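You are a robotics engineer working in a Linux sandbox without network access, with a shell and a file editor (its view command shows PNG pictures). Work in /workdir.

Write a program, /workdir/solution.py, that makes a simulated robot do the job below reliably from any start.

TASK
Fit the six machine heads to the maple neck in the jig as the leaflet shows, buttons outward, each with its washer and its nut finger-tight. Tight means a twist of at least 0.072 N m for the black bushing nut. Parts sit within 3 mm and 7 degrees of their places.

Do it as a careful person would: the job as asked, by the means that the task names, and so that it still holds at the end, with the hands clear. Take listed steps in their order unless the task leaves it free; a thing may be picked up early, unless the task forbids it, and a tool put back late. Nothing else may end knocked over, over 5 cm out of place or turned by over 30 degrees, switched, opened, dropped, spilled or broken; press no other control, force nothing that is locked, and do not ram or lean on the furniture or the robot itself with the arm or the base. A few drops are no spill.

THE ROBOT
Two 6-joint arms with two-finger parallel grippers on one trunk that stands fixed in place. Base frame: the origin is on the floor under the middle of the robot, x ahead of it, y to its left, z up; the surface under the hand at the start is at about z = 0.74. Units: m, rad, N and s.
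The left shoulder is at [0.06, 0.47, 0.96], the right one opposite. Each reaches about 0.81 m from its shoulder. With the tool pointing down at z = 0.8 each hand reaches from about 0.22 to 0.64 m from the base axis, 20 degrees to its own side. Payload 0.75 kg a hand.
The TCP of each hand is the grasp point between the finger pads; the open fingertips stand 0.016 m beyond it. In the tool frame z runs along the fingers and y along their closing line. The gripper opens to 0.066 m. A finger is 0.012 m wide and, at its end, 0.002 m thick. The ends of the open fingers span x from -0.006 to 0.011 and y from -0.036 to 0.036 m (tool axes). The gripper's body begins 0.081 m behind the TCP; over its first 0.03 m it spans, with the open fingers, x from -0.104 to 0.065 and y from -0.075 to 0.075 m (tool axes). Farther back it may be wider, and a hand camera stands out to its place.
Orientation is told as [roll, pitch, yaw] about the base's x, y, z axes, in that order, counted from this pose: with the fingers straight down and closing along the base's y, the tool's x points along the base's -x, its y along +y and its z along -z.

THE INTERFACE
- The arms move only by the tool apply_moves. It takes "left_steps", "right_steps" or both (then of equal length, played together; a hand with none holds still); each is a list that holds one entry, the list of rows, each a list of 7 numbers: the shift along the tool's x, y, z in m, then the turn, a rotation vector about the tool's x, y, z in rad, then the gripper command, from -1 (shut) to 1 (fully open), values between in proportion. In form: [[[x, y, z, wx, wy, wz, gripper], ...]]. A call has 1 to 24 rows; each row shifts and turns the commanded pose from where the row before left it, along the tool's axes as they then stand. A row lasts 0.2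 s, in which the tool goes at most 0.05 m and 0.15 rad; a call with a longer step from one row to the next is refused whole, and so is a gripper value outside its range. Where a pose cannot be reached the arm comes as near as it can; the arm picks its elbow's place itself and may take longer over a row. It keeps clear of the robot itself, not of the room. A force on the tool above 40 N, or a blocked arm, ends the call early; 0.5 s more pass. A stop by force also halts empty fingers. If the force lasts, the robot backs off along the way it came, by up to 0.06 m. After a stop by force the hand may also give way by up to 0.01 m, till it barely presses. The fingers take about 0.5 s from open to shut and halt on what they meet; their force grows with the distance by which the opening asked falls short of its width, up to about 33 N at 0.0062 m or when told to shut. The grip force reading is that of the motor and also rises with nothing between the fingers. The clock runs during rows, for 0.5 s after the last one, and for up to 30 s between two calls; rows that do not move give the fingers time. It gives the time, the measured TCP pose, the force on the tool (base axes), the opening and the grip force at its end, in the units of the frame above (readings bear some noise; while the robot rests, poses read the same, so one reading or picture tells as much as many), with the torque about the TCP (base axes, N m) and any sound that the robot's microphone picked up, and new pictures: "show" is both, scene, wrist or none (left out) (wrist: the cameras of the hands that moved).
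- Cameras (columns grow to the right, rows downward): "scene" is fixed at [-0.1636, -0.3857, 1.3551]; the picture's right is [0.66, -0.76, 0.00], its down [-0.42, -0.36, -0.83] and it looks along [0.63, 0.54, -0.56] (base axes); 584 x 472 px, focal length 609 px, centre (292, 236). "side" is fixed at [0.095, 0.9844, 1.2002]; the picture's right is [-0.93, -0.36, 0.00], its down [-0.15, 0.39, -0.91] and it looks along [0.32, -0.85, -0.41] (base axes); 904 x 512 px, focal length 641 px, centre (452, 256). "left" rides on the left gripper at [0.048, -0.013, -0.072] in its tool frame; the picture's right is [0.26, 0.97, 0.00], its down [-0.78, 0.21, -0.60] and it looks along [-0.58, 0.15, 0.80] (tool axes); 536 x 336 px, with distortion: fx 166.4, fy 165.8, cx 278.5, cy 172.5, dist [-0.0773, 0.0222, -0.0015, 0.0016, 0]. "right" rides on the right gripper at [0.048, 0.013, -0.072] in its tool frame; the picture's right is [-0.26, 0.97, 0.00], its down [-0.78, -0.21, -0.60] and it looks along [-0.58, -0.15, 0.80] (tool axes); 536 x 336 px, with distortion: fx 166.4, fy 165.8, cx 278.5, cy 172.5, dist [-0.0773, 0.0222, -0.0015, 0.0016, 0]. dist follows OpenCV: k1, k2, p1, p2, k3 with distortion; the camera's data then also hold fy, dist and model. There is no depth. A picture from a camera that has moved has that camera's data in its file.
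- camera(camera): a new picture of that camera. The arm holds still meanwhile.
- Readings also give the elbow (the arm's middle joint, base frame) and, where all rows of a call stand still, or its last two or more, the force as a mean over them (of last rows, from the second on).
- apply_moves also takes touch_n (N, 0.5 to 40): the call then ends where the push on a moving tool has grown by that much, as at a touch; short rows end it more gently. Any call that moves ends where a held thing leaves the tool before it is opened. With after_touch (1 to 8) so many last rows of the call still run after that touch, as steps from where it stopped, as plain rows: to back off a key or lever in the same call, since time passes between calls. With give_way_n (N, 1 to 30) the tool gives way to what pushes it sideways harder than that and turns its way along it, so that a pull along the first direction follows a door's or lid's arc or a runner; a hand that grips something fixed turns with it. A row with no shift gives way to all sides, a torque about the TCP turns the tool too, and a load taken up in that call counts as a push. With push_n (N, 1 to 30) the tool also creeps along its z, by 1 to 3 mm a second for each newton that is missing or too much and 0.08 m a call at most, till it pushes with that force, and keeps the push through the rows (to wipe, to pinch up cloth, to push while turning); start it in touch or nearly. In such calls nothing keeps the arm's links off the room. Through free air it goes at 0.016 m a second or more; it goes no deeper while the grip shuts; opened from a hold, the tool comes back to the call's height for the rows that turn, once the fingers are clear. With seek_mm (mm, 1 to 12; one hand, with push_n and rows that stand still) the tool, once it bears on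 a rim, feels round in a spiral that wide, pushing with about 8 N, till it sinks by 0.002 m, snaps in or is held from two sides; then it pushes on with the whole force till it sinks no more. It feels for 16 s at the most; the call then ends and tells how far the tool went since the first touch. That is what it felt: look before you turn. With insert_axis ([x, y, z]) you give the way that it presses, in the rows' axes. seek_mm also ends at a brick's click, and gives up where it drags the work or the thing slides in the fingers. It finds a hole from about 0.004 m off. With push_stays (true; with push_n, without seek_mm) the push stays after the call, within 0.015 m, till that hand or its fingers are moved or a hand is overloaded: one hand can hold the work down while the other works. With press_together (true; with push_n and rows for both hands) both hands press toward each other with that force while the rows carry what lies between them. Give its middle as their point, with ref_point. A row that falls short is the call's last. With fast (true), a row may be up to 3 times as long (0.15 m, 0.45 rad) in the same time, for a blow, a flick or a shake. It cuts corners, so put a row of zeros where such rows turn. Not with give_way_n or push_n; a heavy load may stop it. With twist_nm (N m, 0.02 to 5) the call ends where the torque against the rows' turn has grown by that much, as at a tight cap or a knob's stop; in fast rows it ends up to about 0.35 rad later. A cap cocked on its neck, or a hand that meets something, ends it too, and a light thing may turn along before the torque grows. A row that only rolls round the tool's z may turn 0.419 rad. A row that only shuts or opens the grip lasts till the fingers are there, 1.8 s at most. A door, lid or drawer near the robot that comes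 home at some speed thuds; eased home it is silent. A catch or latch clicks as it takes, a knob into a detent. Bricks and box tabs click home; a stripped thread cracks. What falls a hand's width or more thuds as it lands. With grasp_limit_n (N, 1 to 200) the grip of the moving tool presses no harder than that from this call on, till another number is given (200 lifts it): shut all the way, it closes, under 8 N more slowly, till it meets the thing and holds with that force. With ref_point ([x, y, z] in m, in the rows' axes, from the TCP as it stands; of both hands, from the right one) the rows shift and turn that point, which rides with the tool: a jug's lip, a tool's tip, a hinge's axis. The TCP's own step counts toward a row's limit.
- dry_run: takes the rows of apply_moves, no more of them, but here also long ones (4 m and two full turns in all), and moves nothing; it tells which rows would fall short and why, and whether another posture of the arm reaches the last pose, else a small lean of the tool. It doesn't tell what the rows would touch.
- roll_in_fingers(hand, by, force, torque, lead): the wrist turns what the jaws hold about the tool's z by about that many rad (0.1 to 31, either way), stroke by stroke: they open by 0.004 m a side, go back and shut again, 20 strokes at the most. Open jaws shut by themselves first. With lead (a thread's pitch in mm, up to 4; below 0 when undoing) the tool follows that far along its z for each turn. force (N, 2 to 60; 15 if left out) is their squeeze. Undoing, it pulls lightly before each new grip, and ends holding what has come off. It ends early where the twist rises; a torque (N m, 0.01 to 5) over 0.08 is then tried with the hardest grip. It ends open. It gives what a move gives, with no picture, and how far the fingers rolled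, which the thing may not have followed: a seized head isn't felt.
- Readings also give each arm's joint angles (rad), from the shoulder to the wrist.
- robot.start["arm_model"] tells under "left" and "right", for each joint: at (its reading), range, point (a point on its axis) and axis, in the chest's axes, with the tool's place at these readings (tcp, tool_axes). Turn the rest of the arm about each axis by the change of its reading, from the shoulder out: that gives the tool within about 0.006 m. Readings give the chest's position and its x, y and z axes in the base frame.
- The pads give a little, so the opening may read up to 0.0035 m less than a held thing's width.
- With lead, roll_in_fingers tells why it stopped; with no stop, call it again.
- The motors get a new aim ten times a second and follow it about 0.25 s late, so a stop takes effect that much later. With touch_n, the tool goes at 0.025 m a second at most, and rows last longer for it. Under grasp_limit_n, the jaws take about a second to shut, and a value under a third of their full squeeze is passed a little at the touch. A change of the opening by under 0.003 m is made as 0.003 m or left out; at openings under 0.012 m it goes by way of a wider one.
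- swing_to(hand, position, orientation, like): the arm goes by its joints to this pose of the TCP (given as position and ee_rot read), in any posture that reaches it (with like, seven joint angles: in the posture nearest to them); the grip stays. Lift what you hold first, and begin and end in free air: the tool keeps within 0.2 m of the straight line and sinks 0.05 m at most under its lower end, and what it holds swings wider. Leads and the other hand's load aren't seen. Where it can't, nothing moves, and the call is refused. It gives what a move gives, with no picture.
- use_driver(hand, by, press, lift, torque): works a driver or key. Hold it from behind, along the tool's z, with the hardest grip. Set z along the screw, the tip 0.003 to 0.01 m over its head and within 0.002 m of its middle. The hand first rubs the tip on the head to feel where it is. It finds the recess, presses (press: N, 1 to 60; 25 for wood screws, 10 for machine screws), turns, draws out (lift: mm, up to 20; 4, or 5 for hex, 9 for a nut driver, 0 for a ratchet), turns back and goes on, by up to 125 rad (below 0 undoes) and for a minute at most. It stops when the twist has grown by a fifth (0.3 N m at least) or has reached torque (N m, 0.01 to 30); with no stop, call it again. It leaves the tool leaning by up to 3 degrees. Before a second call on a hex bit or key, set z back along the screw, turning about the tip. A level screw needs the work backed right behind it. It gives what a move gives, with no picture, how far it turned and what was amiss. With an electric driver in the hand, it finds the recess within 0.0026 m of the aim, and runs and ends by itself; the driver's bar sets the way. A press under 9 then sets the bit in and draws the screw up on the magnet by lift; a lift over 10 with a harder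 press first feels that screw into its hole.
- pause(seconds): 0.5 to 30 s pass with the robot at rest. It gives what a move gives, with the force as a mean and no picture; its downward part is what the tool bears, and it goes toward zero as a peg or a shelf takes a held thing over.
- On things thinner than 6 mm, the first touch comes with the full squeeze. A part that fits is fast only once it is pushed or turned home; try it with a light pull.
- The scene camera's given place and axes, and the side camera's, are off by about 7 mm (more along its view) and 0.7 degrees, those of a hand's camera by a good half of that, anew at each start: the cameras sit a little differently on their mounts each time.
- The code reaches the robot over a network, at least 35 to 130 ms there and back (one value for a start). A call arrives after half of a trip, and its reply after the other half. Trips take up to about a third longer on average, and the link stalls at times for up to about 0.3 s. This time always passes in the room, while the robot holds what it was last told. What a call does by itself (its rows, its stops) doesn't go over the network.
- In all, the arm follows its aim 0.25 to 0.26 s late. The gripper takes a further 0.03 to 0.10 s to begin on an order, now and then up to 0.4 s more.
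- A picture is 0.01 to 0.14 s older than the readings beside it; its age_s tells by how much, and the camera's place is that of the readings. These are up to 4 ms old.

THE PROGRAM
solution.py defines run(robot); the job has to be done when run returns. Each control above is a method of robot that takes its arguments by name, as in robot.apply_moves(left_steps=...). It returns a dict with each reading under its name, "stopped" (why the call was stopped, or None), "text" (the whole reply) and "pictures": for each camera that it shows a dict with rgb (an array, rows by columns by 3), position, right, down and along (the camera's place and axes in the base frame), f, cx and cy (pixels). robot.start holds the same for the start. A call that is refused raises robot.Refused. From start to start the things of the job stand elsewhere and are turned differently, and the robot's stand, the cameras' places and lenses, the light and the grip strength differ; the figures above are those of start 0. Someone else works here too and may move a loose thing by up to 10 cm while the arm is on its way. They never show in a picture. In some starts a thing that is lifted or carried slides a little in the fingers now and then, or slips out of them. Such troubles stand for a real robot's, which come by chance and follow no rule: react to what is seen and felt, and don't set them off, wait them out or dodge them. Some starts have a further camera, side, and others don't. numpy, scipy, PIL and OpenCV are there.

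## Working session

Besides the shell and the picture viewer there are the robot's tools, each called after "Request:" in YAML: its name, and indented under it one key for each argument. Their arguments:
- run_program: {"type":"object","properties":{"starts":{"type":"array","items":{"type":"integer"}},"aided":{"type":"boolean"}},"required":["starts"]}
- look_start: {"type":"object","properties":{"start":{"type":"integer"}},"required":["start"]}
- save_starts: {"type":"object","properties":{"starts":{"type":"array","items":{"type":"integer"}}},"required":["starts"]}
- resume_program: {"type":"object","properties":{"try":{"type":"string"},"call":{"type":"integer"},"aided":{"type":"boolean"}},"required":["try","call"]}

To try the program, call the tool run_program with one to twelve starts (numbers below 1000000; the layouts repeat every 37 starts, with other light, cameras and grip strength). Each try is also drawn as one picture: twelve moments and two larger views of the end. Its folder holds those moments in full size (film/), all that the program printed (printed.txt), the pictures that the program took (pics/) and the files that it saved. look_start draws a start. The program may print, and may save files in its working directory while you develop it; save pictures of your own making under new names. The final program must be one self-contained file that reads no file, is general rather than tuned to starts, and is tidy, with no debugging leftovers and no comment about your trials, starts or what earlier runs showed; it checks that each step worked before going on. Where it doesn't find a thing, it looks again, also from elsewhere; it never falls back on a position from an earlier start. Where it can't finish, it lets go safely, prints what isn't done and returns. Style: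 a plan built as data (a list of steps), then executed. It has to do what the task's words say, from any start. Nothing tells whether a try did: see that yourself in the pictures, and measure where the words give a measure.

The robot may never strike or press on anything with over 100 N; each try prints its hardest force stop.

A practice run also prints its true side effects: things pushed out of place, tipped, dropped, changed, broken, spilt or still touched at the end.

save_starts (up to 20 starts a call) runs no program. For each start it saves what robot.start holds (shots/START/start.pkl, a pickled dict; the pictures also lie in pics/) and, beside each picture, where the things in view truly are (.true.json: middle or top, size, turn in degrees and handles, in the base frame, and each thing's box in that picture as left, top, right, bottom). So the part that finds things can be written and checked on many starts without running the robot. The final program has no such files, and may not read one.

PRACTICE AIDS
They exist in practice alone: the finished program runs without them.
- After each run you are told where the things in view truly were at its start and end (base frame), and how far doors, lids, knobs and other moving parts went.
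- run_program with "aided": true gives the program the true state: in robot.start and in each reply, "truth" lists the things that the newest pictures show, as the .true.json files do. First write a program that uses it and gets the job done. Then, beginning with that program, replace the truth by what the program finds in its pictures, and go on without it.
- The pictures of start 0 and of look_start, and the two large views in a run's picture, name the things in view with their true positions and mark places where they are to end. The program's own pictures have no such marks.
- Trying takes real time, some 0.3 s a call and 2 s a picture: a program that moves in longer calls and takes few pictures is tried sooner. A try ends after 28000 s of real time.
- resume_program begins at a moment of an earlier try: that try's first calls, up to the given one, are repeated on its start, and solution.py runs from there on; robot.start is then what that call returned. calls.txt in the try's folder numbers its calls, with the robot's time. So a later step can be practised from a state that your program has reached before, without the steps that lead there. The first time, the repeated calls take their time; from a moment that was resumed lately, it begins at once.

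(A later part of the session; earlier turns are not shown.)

```bash
cd /workdir; cat src/c_view.py src/e_cell.py
```

```text
# ------------------------------------------------------------------------------------------------ cameras

def finger_corners(width, side, length=0.025):
    """The corners of a finger's end piece, in the frame of the fingertips."""
    corners = []
    for back in (0.0, length):
        inner, outer = width / 2 + 0.095 * back, width / 2 + 1.65 * MM + 0.438 * back
        corners += [[x, side * y, -back] for y in (inner, outer) for x in (4.93 * MM + 0.203 * back, -4.93 * MM - 0.351 * back)]
    return np.array(corners)


def sample(image, pixels):
    if image.ndim == 3:
        return np.stack([sample(layer, pixels) for layer in np.moveaxis(image, -1, 0)], -1)
    return map_coordinates(image, [pixels[..., 1], pixels[..., 0]], order=1, cval=np.nan)


class View:
    """A picture from a hand's camera, with the pose from which it was taken."""

    def __init__(self, picture, arm):
        self.rgb = np.asarray(picture["rgb"])
        self.focal = np.array([picture["f"], picture.get("fy", picture["f"])])
        self.centre = np.array([picture["cx"], picture["cy"]]) - 0.5
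        self.dist = np.array(picture.get("dist", np.zeros(5)), float)
        self.arm, self.q, self.width = arm, arm.q.copy(), arm.width
        self.locate()

    def locate(self):
        self.pose = self.arm.camera_pose(self.q, self.arm.errors, self.arm.base)
        self.tips = self.arm.pose_at(self.q)

    def register(self):
        """Take the camera's pose from the plate, if it shows; gives the change of pose."""
        fit = fit_plate(self, self.pose, (4, 3, 2, 2))
        change = fit[0] @ inverse(self.pose) if fit else np.eye(4)
        self.pose, self.tips = change @ self.pose, change @ self.tips
        return change

    @property
    @functools.lru_cache(maxsize=6)
    def tones(self):
        """Channels in which black, white, bare metal and maple stand out from the bench; a mirror may have any colour."""
        colours = self.rgb + np.float32(12)
        red, green, blue = np.moveaxis(colours, -1, 0)
        return {"black": red + 2 * np.maximum(0, red - 1.12 * blue), "white": blue, "steel": blue / red, "maple": (red + green) / 2, "mirror": colours}

    def clear(self):
        """1 where the fingers are not in the way, else 0."""
        mask = np.ones(self.rgb.shape[:2], np.uint8)
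        for side in (-1, 1):
            shape = np.vstack([finger_corners(self.width, side, back) for back in (0.02, 0.045, 0.07)])
            cv2.fillConvexPoly(mask, cv2.convexHull(self.project(apply(self.tips, shape)).astype(np.int32)), 0)
        mask[int(0.8 * len(mask)):] = 0
        return cv2.erode(mask, np.ones((5, 5), np.uint8))

    def sees(self, points):
        ahead = (points - self.pose[:3, 3]) @ self.pose[:3, 2] > 0.02
        return ahead & (np.nan_to_num(sample(self.clear, self.project(points))) > 0.5)

    def project(self, points, pose=None):
        pose = self.pose if pose is None else pose
        local = (np.asarray(points, float) - pose[:3, 3]) @ pose[:3, :3]
        depth = np.maximum(local[..., 2], 1e-4)
        x, y = np.clip(local[..., 0] / depth, -9, 9), np.clip(local[..., 1] / depth, -9, 9)
        k1, k2, p1, p2, k3 = self.dist
        r2 = x * x + y * y
        scale = 1 + r2 * (k1 + r2 * (k2 + r2 * k3))
        bent = [x * scale + 2 * p1 * x * y + p2 * (r2 + 2 * x * x), y * scale + p1 * (r2 + 2 * y * y) + 2 * p2 * x * y]
        return np.clip(np.stack(bent, -1) * self.focal + self.centre, -5000, 5000)

    def from_above(self, image, xs, ys, height):
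        """`image` as it lies on a level plane; rows go with `xs` and columns with `ys`."""
        x, y = np.meshgrid(xs, ys, indexing="ij")
        pixels = self.project(np.stack([x, y, np.full_like(x, height)], -1)).astype(np.float32)
        return cv2.remap(image, pixels[..., 0], pixels[..., 1], cv2.INTER_LINEAR)

    def across(self, points, tangents, outward, pose=None):
        """Where edges of a model lie in the picture, and their outward normals there."""
        pixels = self.project(points, pose)
        way = self.project(points + 1e-4 * tangents, pose) - pixels
        normals = np.c_[way[:, 1], -way[:, 0]] / (np.linalg.norm(way, axis=1, keepdims=True) + 1e-12)
        return pixels, normals * np.sign(np.sum((self.project(points + 1e-4 * outward, pose) - pixels) * normals, 1))[:, None]


def edges(image, pixels, normals, span, sign=1):
    """Near each pixel, the steepest fall of `image` along its normal (`sign` -1: rise; 0: change of colour).

    Gives the places found, the values before and after them, and which of them are sound.
    """
    steps = np.arange(-span - 2, span + 2.01, 0.25)
    values = sample(image, pixels[:, None] + steps[None, :, None] * normals[:, None])
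    sound = np.isfinite(values).reshape(len(pixels), -1).all(1)
    values = np.nan_to_num(values)
    slope = gaussian_filter1d(values, 2.5, axis=1, order=1)
    fall = -sign * slope if sign else np.linalg.norm(slope, axis=-1)
    each, peak = np.arange(len(pixels)), fall[:, 8:-8].argmax(1) + 8
    before, top, after = fall[each, peak - 1], fall[each, peak], fall[each, peak + 1]
    offset = steps[peak] + 0.25 * np.clip(0.5 * (before - after) / np.minimum(before - 2 * top + after, -1e-9), -1, 1)
    sound &= (top >= before) & (top >= after) & (top > 0)
    return pixels + offset[:, None] * normals, values[each, peak - 7], values[each, peak + 7], sound


def refine(misses, start, prior, softness, rounds=3):
    """Robust Gauss-Newton. `prior` is (centre, spread) of the parameters; gives them and their information."""
    values, (centre, spread) = np.array(start, float), prior
    for _ in range(rounds):
        miss = misses(values)
        slopes = np.array([(misses(values + step) - miss) / 1e-6 for step in 1e-6 * np.eye(len(values))]).T
        weighted = slopes.T / (1 + (miss / softness) ** 2) / softness ** 2
        information = weighted @ slopes + np.diag(1 / np.square(spread))
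        values -= np.linalg.solve(information, weighted @ miss + (values - centre) / np.square(spread))
    return values, information


# ------------------------------------------------------------------------------- the plate and calibration

PLATE_SIZE, PLATE_TOP, POCKET_SIZE = np.array([0.090, 0.140]), 0.016, np.array([0.025, 0.021])
POCKETS = [np.array([x, y, 0.0]) for x in (0.024, -0.024) for y in (-0.042, 0.0, 0.042)]


def rectangle(centre, size, count, margin):
    """Points on the sides of a level rectangle, with their outward normals."""
    points, normals = [], []
    for axis, sign, share in itertools.product((0, 1), (-1, 1), np.linspace(-1, 1, count)):
        normal, offset = np.zeros(3), np.zeros(3)
        normal[axis], offset[1 - axis] = sign, share * (size[1 - axis] / 2 - margin)
        points.append(centre + offset + normal * size[axis] / 2)
        normals.append(normal)
    return np.array(points), np.array(normals)


def plate_edges():
    rim = rectangle(np.zeros(3), PLATE_SIZE, 24, 7 * MM)
    holes = [rectangle(pocket, POCKET_SIZE, 6, 3 * MM) for pocket in POCKETS]
    points = np.vstack([rim[0], *[hole[0] for hole in holes]]) + PLATE_TOP * UP
    return points, np.vstack([rim[1], *[-hole[1] for hole in holes]])


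def spot_plate(view, xs, ys):
    """Search the stretch of bench `xs` by `ys` for the plate; gives the match's score and the plate's frame."""
    step = xs[1] - xs[0]
    flat = view.from_above(view.tones["white"] / np.percentile(view.tones["white"], 99.5), xs, ys, PLATE_TOP)
    flat = np.maximum(flat, 0.3).astype(np.float32) + np.indices(flat.shape).sum(0).astype(np.float32) % 2 * 0.02
    rows, columns = int(0.056 / step), int(0.08 / step)
    grid = np.stack(np.meshgrid(np.arange(-rows, rows + 1), np.arange(-columns, columns + 1), indexing="ij"), -1) * step
    best = (0.0, None)
    for yaw, scale in itertools.product(np.arange(-12, 13, 4) * DEG, (0.93, 1.0, 1.07)):
        local = grid @ rot_z(yaw)[:2, :2] / scale
        white = (np.abs(local) < PLATE_SIZE / 2).all(-1)
        for pocket in POCKETS:
            white &= ~(np.abs(local - pocket[:2]) < POCKET_SIZE / 2).all(-1)
        pattern = cv2.GaussianBlur(white.astype(np.float32), (0, 0), 2 * MM / step)
        _, score, _, (j, i) = cv2.minMaxLoc(cv2.matchTemplate(flat, pattern, cv2.TM_CCOEFF_NORMED))
        if score > best[0]:
            best = (score, frame([xs[i + rows], ys[j + columns], 0], rot_z(yaw)))
    return best


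def fit_plate(view, pose, spans=(6, 4, 3, 2, 2)):
    """The camera's pose from the plate's edges, with its information matrix; None if too few edges fit."""
    points, outward = plate_edges()
    for span in spans:
        pixels, normals = view.across(points, np.cross(outward, UP), outward, pose)
        found, inside, outside, sound = edges(view.tones["white"] - 12, pixels, normals, span)
        white = np.percentile(inside, 80)
        sound &= (inside > 0.7 * white) & (outside < 0.7 * inside) & (outside > 0.15 * white)
        if sound.sum() < 50:
            return None

        def misses(x):
            return np.sum((view.project(points[sound], pose @ twist(x)) - found[sound]) * normals[sound], 1) + x[6]

        spread = np.r_[[0.02] * 3, [0.01 * (7 - span)] * 3, 0.3]
        change, information = refine(misses, np.zeros(7), (np.zeros(7), spread), span / 5)
        agreeing = np.sum(np.abs(misses(change)) < 0.4)
        pose = pose @ twist(change)
    if agreeing < max(50, 0.7 * sound.sum()):
        return None
    return pose, np.linalg.inv(np.linalg.inv(information)[:6, :6] + np.diag(np.r_[[0.15 * MM] * 3, [1e-3] * 3] ** 2))


def fit_fingers(views):
    """The camera's place on the hand, from the outline of the fingers, with its information matrix."""
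    arm = views[0].arm
    mount, values = inverse(TCP_TO_TIPS) @ arm.mount, np.r_[arm.errors[6:12], 0]
    for span in (4, 3, 2, 2):
        pose, outlines = mount @ twist(values), []
        for view, side in itertools.product(views, (-1, 1)):
            corners = finger_corners(view.width, side)
            hull = cv2.convexHull(view.project(corners, pose).astype(np.float32), returnPoints=False).ravel()
            for i, j in zip(hull, np.roll(hull, -1)):
                if min(i, j) < 4:
                    points = np.linspace(corners[i], corners[j], 14)[1:-1]
                    tangents = np.tile(unit(corners[j] - corners[i]), (12, 1))
                    pixels, normals = view.across(points, tangents, points - corners.mean(0), pose)
                    found, inside, outside, sound = edges(view.rgb.max(2).astype(np.float32), pixels, normals, span, -1)
                    sound &= (inside < 85) & (outside - inside > 45)
                    outlines.append((points[sound], found[sound], normals[sound]))
        points, found, normals = map(np.vstack, zip(*outlines))

        def misses(x):
            return np.sum((views[0].project(points, mount @ twist(x)) - found) * normals, 1) + x[6]

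        values, information = refine(misses, values, (np.zeros(7), np.r_[[0.01] * 3, [0.02] * 3, 0.1]), span / 5)
    spread = np.linalg.inv(information)[:6, :6] + np.diag(np.r_[[0.15 * MM] * 3, [2e-3] * 3] ** 2)
    return values[:6], np.linalg.inv(spread)


ERROR_SPREAD = np.r_[[0.015] * 3, [0.04] * 3, [6 * MM] * 3, [0.008] * 3, [0.7 * MM] * 3, [0.006, 0.006, 0.001]]


def calibrate(arms, sightings, mounts):
    """Fit the jig's place and both arms' errors to the `sightings` of the plate and the `mounts` seen."""
    roots = [np.linalg.cholesky(information).T for _, _, information in sightings]

    def unpack(x):
        return inverse(frame(x[:3], rot_z(x[3]))), {arm: x[4 + 18 * i:22 + 18 * i] for i, arm in enumerate(arms)}

    def misses(x):
        base, errors = unpack(x)
        parts = [root @ untwist(inverse(pose) @ view.arm.camera_pose(view.q, errors[view.arm], base))
                 for root, (view, pose, _) in zip(roots, sightings)]
        parts += [np.linalg.cholesky(information).T @ (errors[arm][6:12] - mount) for arm, (mount, information) in mounts.items()]
        return np.concatenate([*parts, *[errors[arm] / ERROR_SPREAD for arm in arms], [(x[2] - BENCH_Z) / (2 * MM)]])

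    jig = inverse(arms[0].base)
    start = np.concatenate([jig[:3, 3], [heading_of(jig[:, 0])], *[arm.errors for arm in arms]])
    for softness in (30.0, 3.0):
        start, _ = refine(misses, start, (start, np.ones(len(start))), softness)
    base, errors = unpack(start)
    for arm in arms:
        arm.base, arm.errors = base, errors[arm]


# ---------------------------------------------------------------------------------------------- the cell

TRAVEL_HEIGHT, HOVER = 0.115, 0.03


class Cell:
    """Both arms, calibrated against the jig, and their ways across the bench."""

    def __init__(self, robot):
        self.robot = robot
        self.arms = [Arm(robot, "left"), Arm(robot, "right")]
        self.sightings, self.mounts, self.parked = [], {}, set()
        self.views = []

    def other(self, arm):
        return self.arms[1 - self.arms.index(arm)]

    def nearer(self, place):
        return min(self.arms, key=lambda arm: np.linalg.norm(place - arm.root))

    def park(self, arm):
        if arm not in self.parked:
            self.travel(arm, frame(arm.root * [1, 1, 0] + [0.3, -0.1 * np.sign(arm.shoulder[1]), 0.26], hand_axes(0.0)), yields=False)
            self.parked.add(arm)

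    def rise(self, arm, height):
        """Straight up, drawing in toward the shoulder where the arm's reach asks for it."""
        pose = arm.pose
        if pose[2, 3] < height - 5 * MM:
            first = shifted(pose, min(HOVER, height - pose[2, 3]) * UP)
            arm.move(self.within_reach(arm, first, 0.02), self.within_reach(arm, shifted(pose, (height - pose[2, 3]) * UP)), stride=0.02)

    @staticmethod
    def within_reach(arm, pose, slack=-0.02):
        inward = unit((arm.root - pose[:3, 3]) * [1, 1, 0])
        for way in np.arange(0, 0.1, MM):
            if arm.solve(shifted(pose, way * inward), slack) is not None:
                return shifted(pose, way * inward)
        return pose

    def travel(self, arm, goal, height=TRAVEL_HEIGHT, yields=True, **options):
        """Up, across by the joints and down to `goal`; the other arm makes room first."""
        if yields:
            self.park(self.other(arm))
        self.parked.discard(arm)
        self.rise(arm, height)
        above = self.within_reach(arm, shifted(goal, max(0.0, height - goal[2, 3]) * UP))
        path = arm.arc(arm.joints_for(above), height - 5 * MM)
        if goal[2, 3] < height:
            path += path[-1:] + arm.line([goal], 0.02, start=path[-1])
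        if arm.follow(path, **options):
            raise Setback(f"the {arm.side} arm was stopped on its way: {arm.reply['stopped']}")

    def vantage(self, arm, target, distance, swing=0.0, tilt=0.0, aside=0.0):
        """A reachable pose from which the camera has `target` clear of the fingers."""
        sight = unit(np.array([-0.2, aside, 1.0]))
        heading = heading_of(target - arm.root)
        options = itertools.product(np.arange(tilt, 49 * DEG, 3 * DEG), (1.0, 0.75, 0.5, 0.25, 0.0), np.arange(0, 0.2, 0.015))
        for lean, share, back in sorted(options, key=lambda o: o[0] + abs(swing) * (1 - o[1]) + 8 * o[2]):
            axes = hand_axes(heading + swing * share, lean)
            camera = target - axes @ sight * (distance + back)
            pose = frame(camera - axes @ (arm.mount[:3, 3] - TCP_TO_TIPS[:3, 3]), axes)
            pose[2, 3] = max(pose[2, 3], 0.075)
            if arm.solve(pose) is not None:
                return pose
        raise Setback(f"the {arm.side} camera cannot look at {np.round(target, 3)}")

    def snap(self, arm, pose, **options):
        self.travel(arm, pose, rest=3, look=True, **options)
        return arm.seen()

    def find_jig(self):
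        """Look over the bench until the plate is seen, and move the frame's origin under it."""
        for (x, tilt), (arm, y) in itertools.product([(0.36, 8), (0.44, 22), (0.3, 0)], zip(self.arms[::-1], (-0.12, 0.12))):
            view = self.snap(arm, frame([x, y, 0.25], hand_axes(0.0, tilt * DEG)))
            score, plate = spot_plate(view, np.arange(0.25, 0.8, 2 * MM), np.arange(-0.4, 0.4, 2 * MM))
            if score > 0.75 and fit_plate(view, inverse(plate) @ view.pose):
                for each in self.arms:
                    each.base = inverse(plate) @ each.base
                return
        raise Setback("the jig's plate is not in sight")

    def sight_plate(self, view, doubt):
        """Add the view to the calibration if it shows the plate within `doubt` of where it is expected."""
        score, plate = spot_plate(view, np.arange(-0.06 - doubt, 0.06 + doubt, 2 * MM), np.arange(-0.084 - doubt, 0.084 + doubt, 2 * MM))
        fit = fit_plate(view, inverse(plate) @ view.pose) if score > 0.6 else None
        if fit:
            self.sightings.append((view, *fit))
        return bool(fit)

    def calibrate(self):
        looks = [(0.26, 0, 10, 0.0, 66), (0.22, 70, 5, 0.0, 40), (0.27, 35, 35, -0.2, 20), (0.20, 0, 0, 0.15, 66),
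                 (0.24, -35, 35, 0.2, 30), (0.22, -75, 5, 0.0, 50), (0.30, -50, 20, -0.2, 14), (0.20, 10, 42, 0.0, 66)]
        self.sightings, self.views = [], []
        for arm in self.arms[::-1]:
            views = []
            for distance, swing, tilt, aside, opening in looks:
                arm.opening = opening * MM
                views.append(self.snap(arm, self.vantage(arm, PLATE_TOP * UP, distance, swing * DEG, tilt * DEG, aside), height=0.075))
            if sum(self.sight_plate(view, 0.03) for view in views) < 5:
                raise Setback(f"the {arm.side} camera does not make out the plate")
            self.mounts[arm] = fit_fingers(views)
            self.views += views
        calibrate(self.arms, self.sightings, self.mounts)
        for view in self.views:
            view.locate()

    def look_at(self, place, distance=0.21, swing=0.0, arm=None):
        arm = arm or self.nearer(place)
        arm.opening = FULL_OPENING
        return self.snap(arm, self.vantage(arm, np.asarray(place, float), distance, swing), height=0.1)
```

```bash
cd /workdir; cat src/d_parts.py src/d_partsneck.py
```

```text
# ------------------------------------------------------------------------------------------ the small parts

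Piece = namedtuple("Piece", "corners tone hole", defaults=(None, False))
Kind = namedtuple("Kind", "name pieces period radius height")
SIGN = {"black": -1, "white": 1, "steel": 1, "maple": 1, "mirror": 0}


def prism(outline, *heights):
    return np.array([[x, y, z] for z in heights for x, y in outline]) * MM


def ring(radius, count=16):
    return [radius * along(angle)[:2] for angle in np.arange(count) * 2 * np.pi / count]


def rounded(x0, x1, half, radius):
    return [[(x0 + x1) / 2 + np.sign(x) * ((x1 - x0) / 2 - radius) + x, np.sign(y) * (half - radius) + y]
            for x, y in np.array(ring(radius, 12)) @ rot_z(15 * DEG)[:2, :2]]


def head_pieces(sunk=0.4, metal="steel"):
    return [Piece(prism(rounded(-10, 14, 10, 2.5), sunk, 11.8), "black"),
            Piece(prism(rounded(26.6, 42, 10.7, 7), 7.5, 9.9), "white"),
            Piece(prism([[14, -2], [14, 2], [27, -2], [27, 2]], 6.7, 10.7)),
            Piece(prism(ring(4.5), 12, 35.5), metal),
            Piece(prism(ring(3.0), 35.5, 46.5))]


BUTTON = np.array([34.3, 0, 8.7]) * MM
HEAD = Kind("machine head", head_pieces(), 2 * np.pi, 17 * MM, 47 * MM)
HEAD_ON_PLATE, HEAD_IN_POCKET = (HEAD._replace(pieces=head_pieces(sunk, None)) for sunk in (0.4, 3.9))
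EMPTY_POCKET = Kind("pocket", [Piece(prism([[x, y] for x in (-10.5, 14.5) for y in (-10.5, 10.5)], 4), "black")], np.pi, 16 * MM, 0.0)
WASHER = Kind("washer", [Piece(prism(ring(8.7, 30), 1.8), "mirror"), Piece(prism(ring(4.9, 20), 1.8), "mirror", True)], 0, 9 * MM, 2 * MM)
NUT = Kind("nut", [Piece(prism(ring(8.08, 6), 0, 7), "black")], np.pi / 3, 8.1 * MM, 7 * MM)
HINT_HEIGHTS = {HEAD.name: 8 * MM, WASHER.name: 1 * MM, NUT.name: 3.5 * MM}
RAIL_TOP, WASHER_SEAT = 8 * MM, 38 * MM
FLOORS = (0.0, RAIL_TOP, PLATE_TOP, WASHER_SEAT)


@dataclass(eq=False)
class Part:
    """A part's frame has its origin on its axis and underside; a head's x points to its button."""
    kind: Kind
    pose: np.ndarray
    quality: float = 0.0
    floor: float = 0.0              # the height of what it lies on

    @property
    def place(self):
        return self.pose[:3, 3]

    @property
    def yaw(self):
        return heading_of(self.pose[:, 0])

    @property
    def leans(self):
        return self.pose[2, 2] < np.cos(15 * DEG)


def outlines(view, pieces, pose, hidden_by=()):
    """For each piece with a tone: the points of its visible silhouette, their pixels and the normals there."""
    corners = [apply(pose, piece.corners) for piece in pieces] + list(hidden_by)
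    flat = [view.project(points) for points in corners]
    hulls = [cv2.convexHull(pixels.astype(np.float32), returnPoints=False).ravel() for pixels in flat]
    covers = [pixels[hull].astype(np.float32) for pixels, hull in zip(flat, hulls)]
    hollow = [piece.hole for piece in pieces] + [False] * len(hidden_by)
    for index, piece in enumerate(pieces):
        if piece.tone is None:
            continue
        hull = hulls[index]
        sides = flat[index][np.roll(hull, -1)] - flat[index][hull]
        ends = np.r_[0, np.cumsum(np.linalg.norm(sides, axis=1) + 1e-9)]
        spots = np.linspace(0, ends[-1], int(np.clip(ends[-1] / 2, 12, 60)), endpoint=False)
        side = np.searchsorted(ends, spots, "right") - 1
        share = ((spots - ends[side]) / np.diff(ends)[side])[:, None]
        points = piece.corners[hull][side] * (1 - share) + piece.corners[np.roll(hull, -1)][side] * share
        normals = unit(np.c_[sides[side, 1], -sides[side, 0]] + 1e-12) * (-1 if piece.hole else 1)
        pixels, shown = view.project(apply(pose, points)), view.sees(apply(pose, points))
        for other, cover in enumerate(covers):
            if other != index and not hollow[other] and not (piece.hole and other < len(pieces)):
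                shown &= np.array([cv2.pointPolygonTest(cover, pixel, True) for pixel in pixels.tolist()]) < -1.5
        if shown.any():
            yield piece.tone, points[shown], pixels[shown], normals[shown]


def contrast(tone, inside, outside):
    if not SIGN[tone]:
        return np.nan_to_num(np.linalg.norm((inside - outside) / (inside + outside + 1e-9), axis=-1))
    return np.nan_to_num(SIGN[tone] * (inside - outside) / (inside + outside + 1e-9))


def seek(view, part, radius, yaws=(0.0,), hidden_by=()):
    """Slide and turn the part's silhouette over the picture; gives the best contrast and the pose for it."""
    steps = np.arange(-radius, radius + 1e-9, max(MM, radius / 12))
    shifts = np.array([[x, y, 0] for x in steps for y in steps if np.hypot(x, y) <= radius + 1e-9])
    slides = (view.project(part.place + shifts) - view.project(part.place))[:, None]
    best = (-1.0, part.pose)
    for yaw in yaws:
        pose, scores = frame(part.place, rot_z(yaw) @ part.pose[:3, :3]), []
        for tone, _, pixels, normals in outlines(view, part.kind.pieces, pose, hidden_by):
            inside, outside = (sample(view.tones[tone], pixels + way * normals + slides) for way in (-1.3, 1.8))
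            scores.append(np.tanh(contrast(tone, inside, outside) / 0.2))
        if scores:
            score = np.hstack(scores).sum(1) / max(12, sum(each.shape[1] for each in scores))
            best = max(best, (score.max(), shifted(pose, shifts[score.argmax()])), key=lambda each: each[0])
    return best


ON_BENCH = np.r_[5 * MM, 5 * MM, 0.5 * MM, 0.002, 0.002, 0.2]
SURE = 0.75                 # the share of a silhouette that has to fit


def fit_part(views, part, spread, spans=(3, 2, 1.5, 1), hidden_by=(), axes=np.eye(3), trace=outlines):
    """The part's pose from its silhouettes. `spread` is the doubt of each shift and turn along `axes`."""
    def posed(x):
        return frame(part.place + axes @ x[:3], rot(axes @ x[3:6]) @ part.pose[:3, :3])

    values, spread = np.zeros(6 + len(SIGN)), np.r_[spread, [0.25] * len(SIGN)]
    for span in spans:
        marks, expected = [], 0
        for view in views:
            for tone, points, pixels, normals in trace(view, part.kind.pieces, posed(values), hidden_by):
                found, inside, outside, sound = edges(view.tones[tone], pixels, normals, span, SIGN[tone])
                sound &= contrast(tone, inside, outside) > 0.07
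                marks.append((view, points[sound], found[sound], normals[sound], 6 + list(SIGN).index(tone)))
                expected += len(points)
        if sum(len(mark[1]) for mark in marks) < 8:
            return Part(part.kind, part.pose, 0.0, part.floor)

        def misses(x):
            pose = posed(x)
            return np.concatenate([np.sum((view.project(apply(pose, points)) - found) * normals, 1) + x[bias]
                                   for view, points, found, normals, bias in marks])

        values, _ = refine(misses, values, (0 * values, spread), max(0.5, span / 3), rounds=2)
    return Part(part.kind, posed(values), np.sum(np.abs(misses(values)) < 0.7) / max(expected, 14), part.floor)


def hints(view, xs, ys, keen):
    """Spots in the stretch of bench `xs` by `ys` that look like a nut, a washer or a head's button."""
    step, ys = xs[1] - xs[0], ys[np.abs(ys - view.pose[1, 3]) < 0.28]
    if len(ys) < 20:
        return
    grid = np.stack(np.meshgrid(xs, ys, [0.0], indexing="ij"), -1)[:, :, 0]
    rays = grid - view.pose[:3, 3]
    usable = (view.from_above(view.clear, xs, ys, 0.0) > 0) & (unit(rays)[..., 2] < -0.55) & (np.linalg.norm(rays, axis=-1) < 0.33)
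    usable = cv2.erode((usable & (rays @ view.pose[:3, 2] > 0.02)).astype(np.uint8), np.ones((17, 17), np.uint8))

    def around(tone, height, radius):
        flat = cv2.GaussianBlur(view.from_above(view.tones[tone], xs, ys, height * MM), (0, 0), 0.7 * MM / step)
        return np.array([np.roll(flat, np.round(offset * MM / step).astype(int), (0, 1)) for offset in ring(radius, 12)])

    def standing_out(tone, inside, outside):
        return np.sort(contrast(tone, inside, outside), 0)[slice(4, 10) if keen else slice(2, 7)].mean(0)

    metal, surround = around("steel", 1, 7), around("steel", 4, 13)
    wood = np.median(surround, 0) < 0.87
    colourless = contrast("steel", around("steel", 8, 4.5).mean(0), np.median(surround, 0)) > 0.06
    for kind, least, score in [(NUT, 0.2, standing_out("black", around("black", 3.5, 5.5), around("black", 3.5, 13))),
                               (WASHER, 0.06, standing_out("steel", metal, np.maximum(surround, around("steel", 1, 1)))),
                               (HEAD, 0.18, standing_out("white", around("white", 8, 4.5), around("white", 8, 15)) * colourless)]:
        score = score * usable * wood
        for i, j in np.argwhere((score > least) & (score == cv2.dilate(score, np.ones((13, 13), np.uint8)))):
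            yield score[i, j], kind, np.array([xs[i], ys[j], 0.0])


def good_views(views, place, count=3):
    """The views that have `place` close by, from above and clear of the fingers."""
    def merit(view):
        ray = view.pose[:3, 3] - place
        return ray[2] / (ray @ ray)
    around = place + prism(ring(11, 6), 4)
    return sorted((view for view in views if view.sees(around).all() and merit(view) > 1.6), key=merit, reverse=True)[:count]


def sight_line(view, point, height):
    """The places, one on each level that parts may lie on, over which the line of sight to `point` passes at `height`."""
    ray = view.pose[:3, 3] - point
    return [point + ray * (floor + height - point[2]) / ray[2] - height * UP for floor in FLOORS]


def confirm(views, part, spread):
    """Fit the part to all views; its quality is that in the two views that show it best, each allowed its own small error."""
    part = fit_part(views, part, spread)
    qualities = sorted(fit_part([view], part, np.r_[[MM] * 3, [0.02] * 3], (2, 1.5, 1)).quality for view in views)
    return Part(part.kind, part.pose, np.mean(qualities[-2:]), part.floor)


def best_of(guesses, spread, radius):
    """The best fit from the most promising `guesses`, each of which is a part with the views that show it."""
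    sought = sorted(((*seek(views[0], part, radius), views, part) for views, part in guesses), key=lambda each: -each[0])
    parts = [confirm(views, Part(part.kind, pose, floor=part.floor), spread) for score, pose, views, part in sought[:1 + len(guesses) // 12] if score > 0.3]
    return max(parts, key=lambda part: part.quality, default=Part(WASHER, np.eye(4)))


def identify(views, kind, place):
    """The part of this kind, standing upright, that best explains the hint at `place`."""
    if kind is HEAD:
        guesses = [frame(place - rot_z(yaw) @ (BUTTON * [1, 0, 0]), rot_z(yaw)) for yaw in np.arange(0, 360, 10) * DEG]
    else:
        guesses = [frame(place, rot_z(yaw)) for yaw in ((0.0, 0.35, 0.7) if kind is NUT else (0.0,))]
    return best_of([(views, Part(kind, pose, floor=place[2])) for pose in guesses], ON_BENCH * [1, 1, 3, 1, 1, 1], 4 * MM)


def leaning_washer(views, place):
    """The washer that best fits near `place` with its rim on the ground and its back against something."""
    def facing(pose):
        return [view for view in views if unit(view.pose[:3, 3] - place) @ pose[:3, 2] > 0.45]

    poses = [frame(place + 8.7 * MM * np.sin(angle) * UP, rot(angle * along(way))) for angle in np.radians([20, 35, 50, 65]) for way in np.arange(12) * np.pi / 6]
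    guesses = [(facing(pose)[:3], Part(WASHER, pose, floor=place[2])) for pose in poses if len(facing(pose)) > 1]
    part = best_of(guesses, np.r_[4 * MM, 4 * MM, 1.5 * MM, 0.2, 0.2, 0.01], 6 * MM)
    grounded = abs(apply(part.pose, WASHER.pieces[0].corners * [1, 1, 0])[:, 2].min() - place[2]) < 2.5 * MM
    return part if grounded and len(facing(part.pose)) > 1 else Part(WASHER, part.pose)


def find_parts(views, xs, ys, ground, keen):
    """All heads, washers and nuts that the views show in the stretch of bench `xs` by `ys`; a `keen` search follows fainter hints."""
    def untried(what, place, count=3):
        fresh = not any(what == other and np.linalg.norm(place - known) < 6 * MM for other, known in tried)
        tried.extend([(what, place)] * fresh)
        return good_views(views, place, count) if fresh else []

    tried, parts = [], []
    found = sorted(((*hint, view) for view in views for hint in hints(view, xs, ys, keen)), key=lambda hint: -hint[0])
    for _, kind, spot, view in found:
        for place in sight_line(view, spot + HINT_HEIGHTS[kind.name] * UP, HINT_HEIGHTS[kind.name]):
            if ground.bears(place) and (seen_by := untried(kind.name, place)):
                parts.append(identify(seen_by, kind, place))
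    for _, kind, spot, view in found:
        for place in sight_line(view, spot + MM * UP, 6 * MM) if kind is WASHER else []:
            taken = any(part.quality > 0.9 and covers(part, place) for part in parts)
            if ground.props(place) and not taken and (seen_by := untried("leaning", place, 6)):
                parts.append(leaning_washer(seen_by, place))
    return distinct(part for part in parts if part.quality > SURE)


def covers(part, place):
    spots = [(part.place, 0.8 * part.kind.radius)] + [(apply(part.pose, BUTTON), 8 * MM)] * (part.kind is HEAD)
    return any(np.hypot(*(place - spot)[:2]) < radius + 4 * MM for spot, radius in spots)


def distinct(parts):
    """The best of each group of sightings that lay claim to the same place."""
    kept = []
    for part in sorted(parts, key=lambda part: (part.kind is not HEAD, 0.05 * part.leans - part.quality)):
        if not any(covers(other, part.place) or other.kind is part.kind is HEAD and covers(other, apply(part.pose, BUTTON)) for other in kept):
            kept.append(part)
    return kept


# ------------------------------------------------------------------------------------------------ the neck

HEADSTOCK = np.array([[-21.5, 103], [-24, 82], [-37, 62], [-36.5, -70], [-12, -92], [36.5, -78], [37, 62], [24, 82], [21.5, 103]])
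FRETBOARD = np.array([[-27.5, 570], [-21, 106], [21, 106], [27.5, 570]])
DOTS = np.array([[0, 753 - 648 * 1.0297 / 2 ** (fret / 12)] for fret in (3, 5, 7, 9, 15, 17, 19)])
HOLES = np.array([[x, y] for x in (22, -22) for y in (-42, 0, 42)])
HEADSTOCK_TOP, FRETBOARD_TOP = 14 * MM, 26 * MM
NECK = Kind("neck", [Piece(prism(HEADSTOCK[2:7], 0, 14)), Piece(prism(HEADSTOCK[[0, 1, 2, 6, 7, 8]], 0, 14))]
            + [Piece(prism([[x, y + more] for x in (-27, 27) for more in (0, 47.2)], 0, 28)) for y in np.arange(99, 560, 47.2)], 2 * np.pi, 0.33, 28 * MM)


def border(corners, spacing):
    """Points along a polygon that runs counter-clockwise, with their outward normals."""
    points, normals = [], []
    for a, b in zip(corners, corners[1:]):
        count = max(1, int(np.linalg.norm(b - a) / spacing))
        points += [a + (b - a) * share for share in (np.arange(count) + 0.5) / count]
        normals += [unit(np.array([b[1] - a[1], a[0] - b[0], 0]))] * count
    return prism(points, 0), np.array(normals)


@functools.cache
def neck_edges():
    def circles(centres, radius, way):
        points = prism([centre + offset for centre in centres for offset in ring(radius, 12)], 0)
        return points, np.tile(prism(ring(way / MM, 12), 0), (len(centres), 1))

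    return [("maple", HEADSTOCK_TOP, HEADSTOCK_TOP, *circles(HOLES, 5.0, -1)),
            ("white", FRETBOARD_TOP, FRETBOARD_TOP, *circles(DOTS, 3.0, 1)),
            ("mirror", HEADSTOCK_TOP, HEADSTOCK_TOP, *border(HEADSTOCK[1:8], 6)),
            ("black", FRETBOARD_TOP, FRETBOARD_TOP - 6 * MM, *border(FRETBOARD[[2, 3, 0, 1]], 9))]


def neck_outlines(view, _, pose, hidden_by=(), reach=1.0):
    """Like `outlines`, up to `reach` along the neck. On the posts, its holes and the fretboard's sides do not show."""
    threaded = np.hypot(*pose[:2, 3]) < 0.02 and pose[2, 3] + HEADSTOCK_TOP < POST_TOP + 2 * MM
    for tone, top, bottom, points, outward in neck_edges()[slice(1, 3) if threaded else slice(4)]:
        outward, rays = outward @ pose[:3, :3].T, view.pose[:3, 3] - apply(pose, points)
        points = points + np.where(np.sum(outward * rays, 1) > 0, bottom, top)[:, None] * UP
        shown = view.sees(apply(pose, points)) & (points[:, 1] < reach) & (rays[:, 2] / np.sum(rays ** 2, 1) > 1.6)
        if shown.any():
            yield tone, points[shown], *view.across(apply(pose, points[shown]), np.cross(outward[shown], pose[:3, 2]), outward[shown])


def headstock_pattern(local):
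    """How bright the headstock, its holes and the fretboard's start look at these places."""
    x, y = local[..., 0] / MM, local[..., 1] / MM + 20
    near, far = (np.interp(y, *HEADSTOCK[side].T[::-1]) for side in (slice(4, None, -1), slice(4, None)))
    holes = np.min([np.hypot(x - a, y - b) for a, b in HOLES], 0) < 5
    return np.where((x > near) & (x < far) & (y < 105), np.where(holes, -0.5, 1.0), 0.0) - ((np.abs(x) < 22) & (y >= 105))


def spot_neck(views, xs, ys):
    """Search the stretch of bench `xs` by `ys` for the headstock; gives the best match's score and the neck's pose."""
    step, best = xs[1] - xs[0], (0.0, None)
    rows, columns = int(0.06 / step), int(0.125 / step)
    grid = np.stack(np.meshgrid(np.arange(-rows, rows + 1), np.arange(-columns, columns + 1), indexing="ij"), -1) * step
    flats = [np.where(view.from_above(view.clear, xs, ys, HEADSTOCK_TOP), np.log(view.from_above(view.tones["maple"], xs, ys, HEADSTOCK_TOP) + 1), np.nan)
             for view in views]
    flats = [np.nan_to_num(flat, nan=np.nanmedian(flat)).astype(np.float32) for flat in flats if np.isfinite(flat).mean() > 0.1]
    for yaw in np.arange(-30, 31, 3) * DEG:
        pattern = cv2.GaussianBlur(headstock_pattern(grid @ rot_z(yaw)[:2, :2]).astype(np.float32), (0, 0), 1.5 * MM / step)
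        for flat in flats:
            _, score, _, (j, i) = cv2.minMaxLoc(cv2.matchTemplate(flat + np.indices(flat.shape).sum(0).astype(np.float32) % 2 * 0.05, pattern, cv2.TM_CCOEFF_NORMED))
            if score > best[0]:
                best = (score, frame([xs[i + rows], ys[j + columns], 0], rot_z(yaw)) @ frame([0, -20 * MM, 0]))
    return best


def fit_neck(views, pose, spread):
    """The neck's pose from its edges, working outward from the headstock."""
    for reach, spans in ((0.15, (4, 3)), (0.3, (4, 3)), (1.0, (4, 3, 2, 1.5))):
        neck = fit_part(views, Part(NECK, pose), spread, spans, axes=pose[:3, :3], trace=functools.partial(neck_outlines, reach=reach))
        pose = neck.pose
    return neck


NECK_TIP, NECK_BALANCE, NECK_WEIGHT = -0.092, 0.265, 6.3


def lying(point, toward, at=0.0):
    """The neck's pose with its underside running from `point`, which lies `at` along it, toward `toward`."""
    length = unit(np.subtract(toward, point))
    width = unit(np.cross(length, UP))
    return frame(point - at * length, np.array([width, length, np.cross(width, length)]).T)
```

```bash
cd /workdir; cat src/f_plan.py
```

```text
# ------------------------------------------------------------------------------------------ choosing grips

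def slab(x0, x1, y0, y1, top):
    return np.array([[x, y, top] for x in (x0, x1) for y in (y0, y1)])


BOARD_TOP, POCKET_FLOOR, REST_TOP, REST_FRONT, REST_BACK = 8 * MM, 12 * MM, 24 * MM, 0.515, 0.56
NUT_SEAT, THREAD_START, ROUND_POST, POST_TOP = 40 * MM, 46.2 * MM, 53.5 * MM, 59 * MM
FIXTURES = [slab(-0.043, 0.043, 0.07, 0.572, BOARD_TOP),       # the jig's board,
            slab(-0.051, 0.051, -0.077, 0.077, PLATE_TOP),     # its pocket plate
            slab(-0.041, 0.041, REST_FRONT, REST_BACK, REST_TOP),          # and its heel rest
            slab(-0.17, -0.16, -0.108, 0.186, RAIL_TOP),        # the rail along the bench's front
            slab(-0.25, 0.3, 0.695, 0.84, 0.04)]               # the parts of another job


class Ground:
    """How high things stand on the bench, widened by a narrow, a fair and a wide margin."""
    STEP, CORNER, SHAPE = 1.5 * MM, np.array([-0.5, -0.45]), (580, 880)
    MARGINS, PRICES = (1.5 * MM, 4.5 * MM, 9 * MM), (np.inf, 2.5, 0.6)

    def __init__(self, blocks):
        heights = np.zeros(self.SHAPE, np.float32)
        for block in sorted(blocks, key=lambda block: block[:, 2].max()):
            cv2.fillConvexPoly(heights, cv2.convexHull(self.cells(block)[:, ::-1].copy()), float(block[:, 2].max()))
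        sizes = [2 * round(margin / self.STEP) + 1 for margin in self.MARGINS]
        self.levels = [heights] + [cv2.dilate(heights, cv2.getStructuringElement(cv2.MORPH_ELLIPSE, (size, size))) for size in sizes]

    def cells(self, points):
        return np.clip(np.round((points[:, :2] - self.CORNER) / self.STEP), 0, np.array(self.SHAPE) - 1).astype(np.int32)

    def top(self, points, widened=0):
        return self.levels[widened][tuple(self.cells(np.atleast_2d(points)).T)]

    def bears(self, place):
        """Tells whether a part may lie flat at `place`."""
        return self.top(place + prism(ring(3, 6), 0)).min() - MM < place[2] < self.top(place, 1)[0] + MM

    def props(self, place):
        """Tells whether there is a step at `place` that a part may lean on."""
        around = self.top(place + prism(ring(11), 0))
        return (np.abs(around - place[2]) < MM).any() and self.top(place, 3)[0] > place[2] + 3 * MM

    def crowding(self, points, floor=0.0):
        """The price of having the hand's `points` near things that stand out above `floor`."""
        cells = tuple(self.cells(points).T)
        for level, margin, price in zip(self.levels[1:], self.MARGINS, self.PRICES):
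            if (level[cells] > np.maximum(floor + MM, points[:, 2] - min(0.6 * margin, 2.5 * MM))).any():
                return price
        return 0.0


@functools.cache
def hand_points(*openings):
    """Points on the fingers, the gripper's face and the camera, in the frame of the fingertips."""
    points = [[x, y, -0.093] for x in np.linspace(-0.107, 0.063, 18) for y in np.linspace(-0.076, 0.076, 16)]
    points += [[0.055, y, -0.084] for y in np.linspace(-0.035, 0.035, 8)]
    for opening, side, back in itertools.product(openings, (-1, 1), np.array([0, 3, 7, 12, 18, 25, 33, 42, 52, 64, 78]) * MM):
        a, b, c, d = finger_corners(opening, side, back)[4:]
        count = 3 + int(back / 0.012)
        points += [*np.linspace(a, b, count), *np.linspace(c, d, count), *np.linspace(a, c, count)[1:-1], *np.linspace(b, d, count)[1:-1]]
    return np.array(points)


Grip = namedtuple("Grip", "opening width force lowest")
GRIPS = {HEAD.name: Grip(24 * MM, 7.8 * MM, 200, 15.5 * MM), WASHER.name: Grip(27 * MM, 16.2 * MM, 12, 0.0), NUT.name: Grip(25 * MM, 13.3 * MM, 20, 0.0)}
HEADINGS, TILTS = np.arange(0, 360, 7.5) * DEG, np.arange(0, 49, 6) * DEG
TIP_HALF = 4.93 * MM


def grip_pose(kind, place, heading, tilt):
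    """The fingertips' pose for taking a part that stands at `place`. Flat parts are taken with the tips' low corners."""
    back = TIP_HALF * {HEAD.name: 0.0, NUT.name: min(1.0, tilt / (40 * DEG)), WASHER.name: min(0.75, tilt / (24 * DEG))}[kind.name]
    lift = GRIPS[kind.name].lowest + TIP_HALF * np.sin(tilt)
    return frame(place + lift * UP + back * np.cos(tilt) * along(heading), hand_axes(heading, tilt))


def strain(arm, pose):
    """How badly the arm is placed for fine work at `pose`."""
    q = arm.solve(pose)
    if q is None or arm.solve(shifted(pose, HOVER * UP)) is None:
        return np.inf
    return 5 * max(0.0, 0.7 - q[2]) + 8 * max(0.0, q[1] - 1.08) + 3 * max(0.0, 0.5 - q[4]) + 0.1 * abs(q[5]) + 0.1 * abs(q[3]) + 4 * max(0.0, abs(q[5]) - 2.7)


def grip_costs(arm, kind, place, ground):
    """The cost of each tilt (rows) and heading (columns) of the hand at a part that stands at `place`."""
    grip, costs = GRIPS[kind.name], np.full((len(TILTS), len(HEADINGS)), np.inf)
    if np.hypot(*(place - arm.root)[:2]) < 0.79:
        points = hand_points(grip.opening, grip.width)
        for (i, tilt), (j, heading) in itertools.product(enumerate(TILTS), enumerate(HEADINGS)):
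            pose = grip_pose(kind, place, heading, tilt)
            cost = strain(arm, pose)
            if cost < np.inf:
                costs[i, j] = cost + ground.crowding(apply(pose, points), place[2]) + 2.0 * tilt ** 2 + 0.5 * tilt
    return costs


def foothold(part):
    """The place at which the part is taken: a leaning washer is taken on its low side, clear of its prop."""
    aside = 6 * MM * along(heading_of(part.pose[:, 2])) * (part.leans and part.kind is WASHER)
    return np.r_[(part.place + aside)[:2], part.floor]


def taking_costs(arm, part, ground):
    """Like `grip_costs`; at a flat part both fingertips have to find something to stand on."""
    place, costs = foothold(part), grip_costs(arm, part.kind, foothold(part), ground)
    if part.kind is not HEAD:
        sideways = np.array([along(heading + np.pi / 2) for heading in HEADINGS]) * GRIPS[part.kind.name].opening / 2
        costs[:, np.minimum(ground.top(place + sideways, 1), ground.top(place - sideways, 1)) < part.floor - MM] += 6.0
        costs += (part.leans or part.floor > 0) * 3.0 * TILTS[:, None] + part.leans * 8.0 * np.abs(np.sin(HEADINGS - heading_of(part.pose[:, 2])))
    return costs


Carry = namedtuple("Carry", "cost arm part tilt heading turn target")
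Carry.__doc__ = "Take `part` with `arm` at this `tilt` and `heading`, `turn` the hand about the vertical and put the part at the place `target`."


def best_carry(arm, part, taking, target, leaving):
    """Join the costs of `taking` the part and of `leaving` it at the pose `target`; only a head has to keep to its yaw."""
    if part.kind is NUT:
        taking = np.where(np.abs(wrap(HEADINGS - part.yaw, NUT.period)) <= HEADINGS[1] / 2 + 1e-9, taking, np.inf)
    if part.kind is HEAD:
        turn = heading_of(target[:, 0]) - part.yaw
        leaving = np.roll(leaving, -int(round(turn / HEADINGS[1])), axis=1)
        costs = taking + np.maximum(leaving, (np.roll(leaving, 1, axis=1) + np.roll(leaving, -1, axis=1)) / 2)
    else:
        costs = taking + leaving.min(1, keepdims=True)
    i, j = np.unravel_index(costs.argmin(), costs.shape)
    if part.kind is not HEAD:
        turn = HEADINGS[leaving[i].argmin()] - HEADINGS[j]
    return Carry(costs[i, j], arm, part, TILTS[i], HEADINGS[j], turn, target[:3, 3])


def stroke_costs(costs, steps):
    """From the `costs` of single poses, those of clockwise strokes over so many `steps`, by the heading at which they start."""
    return np.max([np.roll(costs, step, axis=1) for step in range(steps + 1)], axis=0)


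def cheapest(options):
    return min(options, key=lambda option: option[0])


def neck_hold(spot, pitch, roll):
    """The fingertips' pose on the neck, in its frame: leaning by `pitch` toward the headstock and by `roll` across."""
    height = max(9 * MM, 1.5 * MM + 32 * MM * np.sin(roll) + TIP_HALF * np.sin(pitch))
    return frame([(19 * MM - height) * np.tan(roll), spot, height], rot_y(-roll) @ hand_axes(-np.pi / 2, pitch))


def best_hold(arm, ground, spots, pitches, course):
    """The hold that suits all of the neck's `course`: (pose, where along the neck it is propped, whether it rises)."""
    def cost(spot, pitch, roll):
        hold, total = neck_hold(spot, pitch, roll), 0.5 * pitch + 6 * roll ** 2 + roll
        for pose, prop, rises in course:
            tips = pose @ hold
            q = arm.solve(tips)
            if q is None:
                return np.inf
            torque = 15 * wrist_reach(q) + borne(spot, prop) * np.hypot(*(tips[:3, 3] - arm.root)[:2])
            total += (min(strain(arm, tips), 6) + min(ground.crowding(apply(tips, hand_points(0.05))), 30)) / len(course)
            total += 2 * max(0.0, torque - (10.6 if rises else 11.6)) ** 2
        return total

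    options = itertools.product(spots, pitches * DEG, np.arange(0, 25, 3) * DEG)
    price, choice = min((cost(*option), option) for option in options)
    if price == np.inf:
        raise Setback("the neck is out of reach")
    log('hold', round(price, 2), choice[0], round(choice[1] / DEG), round(choice[2] / DEG))
    return neck_hold(*choice)


def borne(spot, prop):
    """The part of the neck's weight that a hand at `spot` bears while the neck is propped at `prop`."""
    return NECK_WEIGHT * (NECK_BALANCE - prop) / (spot - prop)


NECK_SHIFT, HEEL_LANE, OVER_POSTS = 0.12, 0.095, 0.076


def heel_course(neck):
    """The neck's way while its heel is drawn along the jig and laid on the rest; the headstock trails on the bench."""
    length = 0.6
    tip = apply(neck, [0, NECK_TIP, 0]) * [1, 1, 0]
    heel, end = apply(neck, [0, NECK_TIP + length, 0]) * [1, 1, 0], NECK_SHIFT + NECK_TIP + length - 0.012
    beside = max(heel[1], end - 0.035)
    course = [(neck, NECK_TIP, False)]
    for goal in np.array([[min(heel[0], HEEL_LANE + 0.02), heel[1], 0.008], [HEEL_LANE, beside, 0.010], [HEEL_LANE, beside, 0.048],
                          [-0.018, end, 0.048], [-0.018, end, 0.027]]):
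        for point in np.linspace(heel, goal, 12):
            tip = (point - length * unit(point - tip)) * [1, 1, 0]
        course.append((lying(tip, goal, NECK_TIP), NECK_TIP, goal[2] > 0.04))
        heel = goal
    return course


def headstock_course(neck):
    """The neck's way from beside the plate to over the posts, while its heel slides on the rest."""
    x, y, z = neck[:3, 3]
    prop = apply(neck, [0, (REST_BACK - y) / neck[1, 1], 0]) * [1, 1, 0] + REST_TOP * UP
    out = max(x, 0.094)
    return [(neck, REST_FRONT - y, False), (lying([out, y, z + 2 * MM], prop + 2 * MM * UP), REST_FRONT - y, False),
            (lying([out, y, OVER_POSTS], prop), REST_BACK - y, True), (lying([0, y, OVER_POSTS], prop), REST_BACK - y, True),
            (lying([0, 0, OVER_POSTS], [0, REST_BACK, REST_TOP]), REST_BACK, False)]
```

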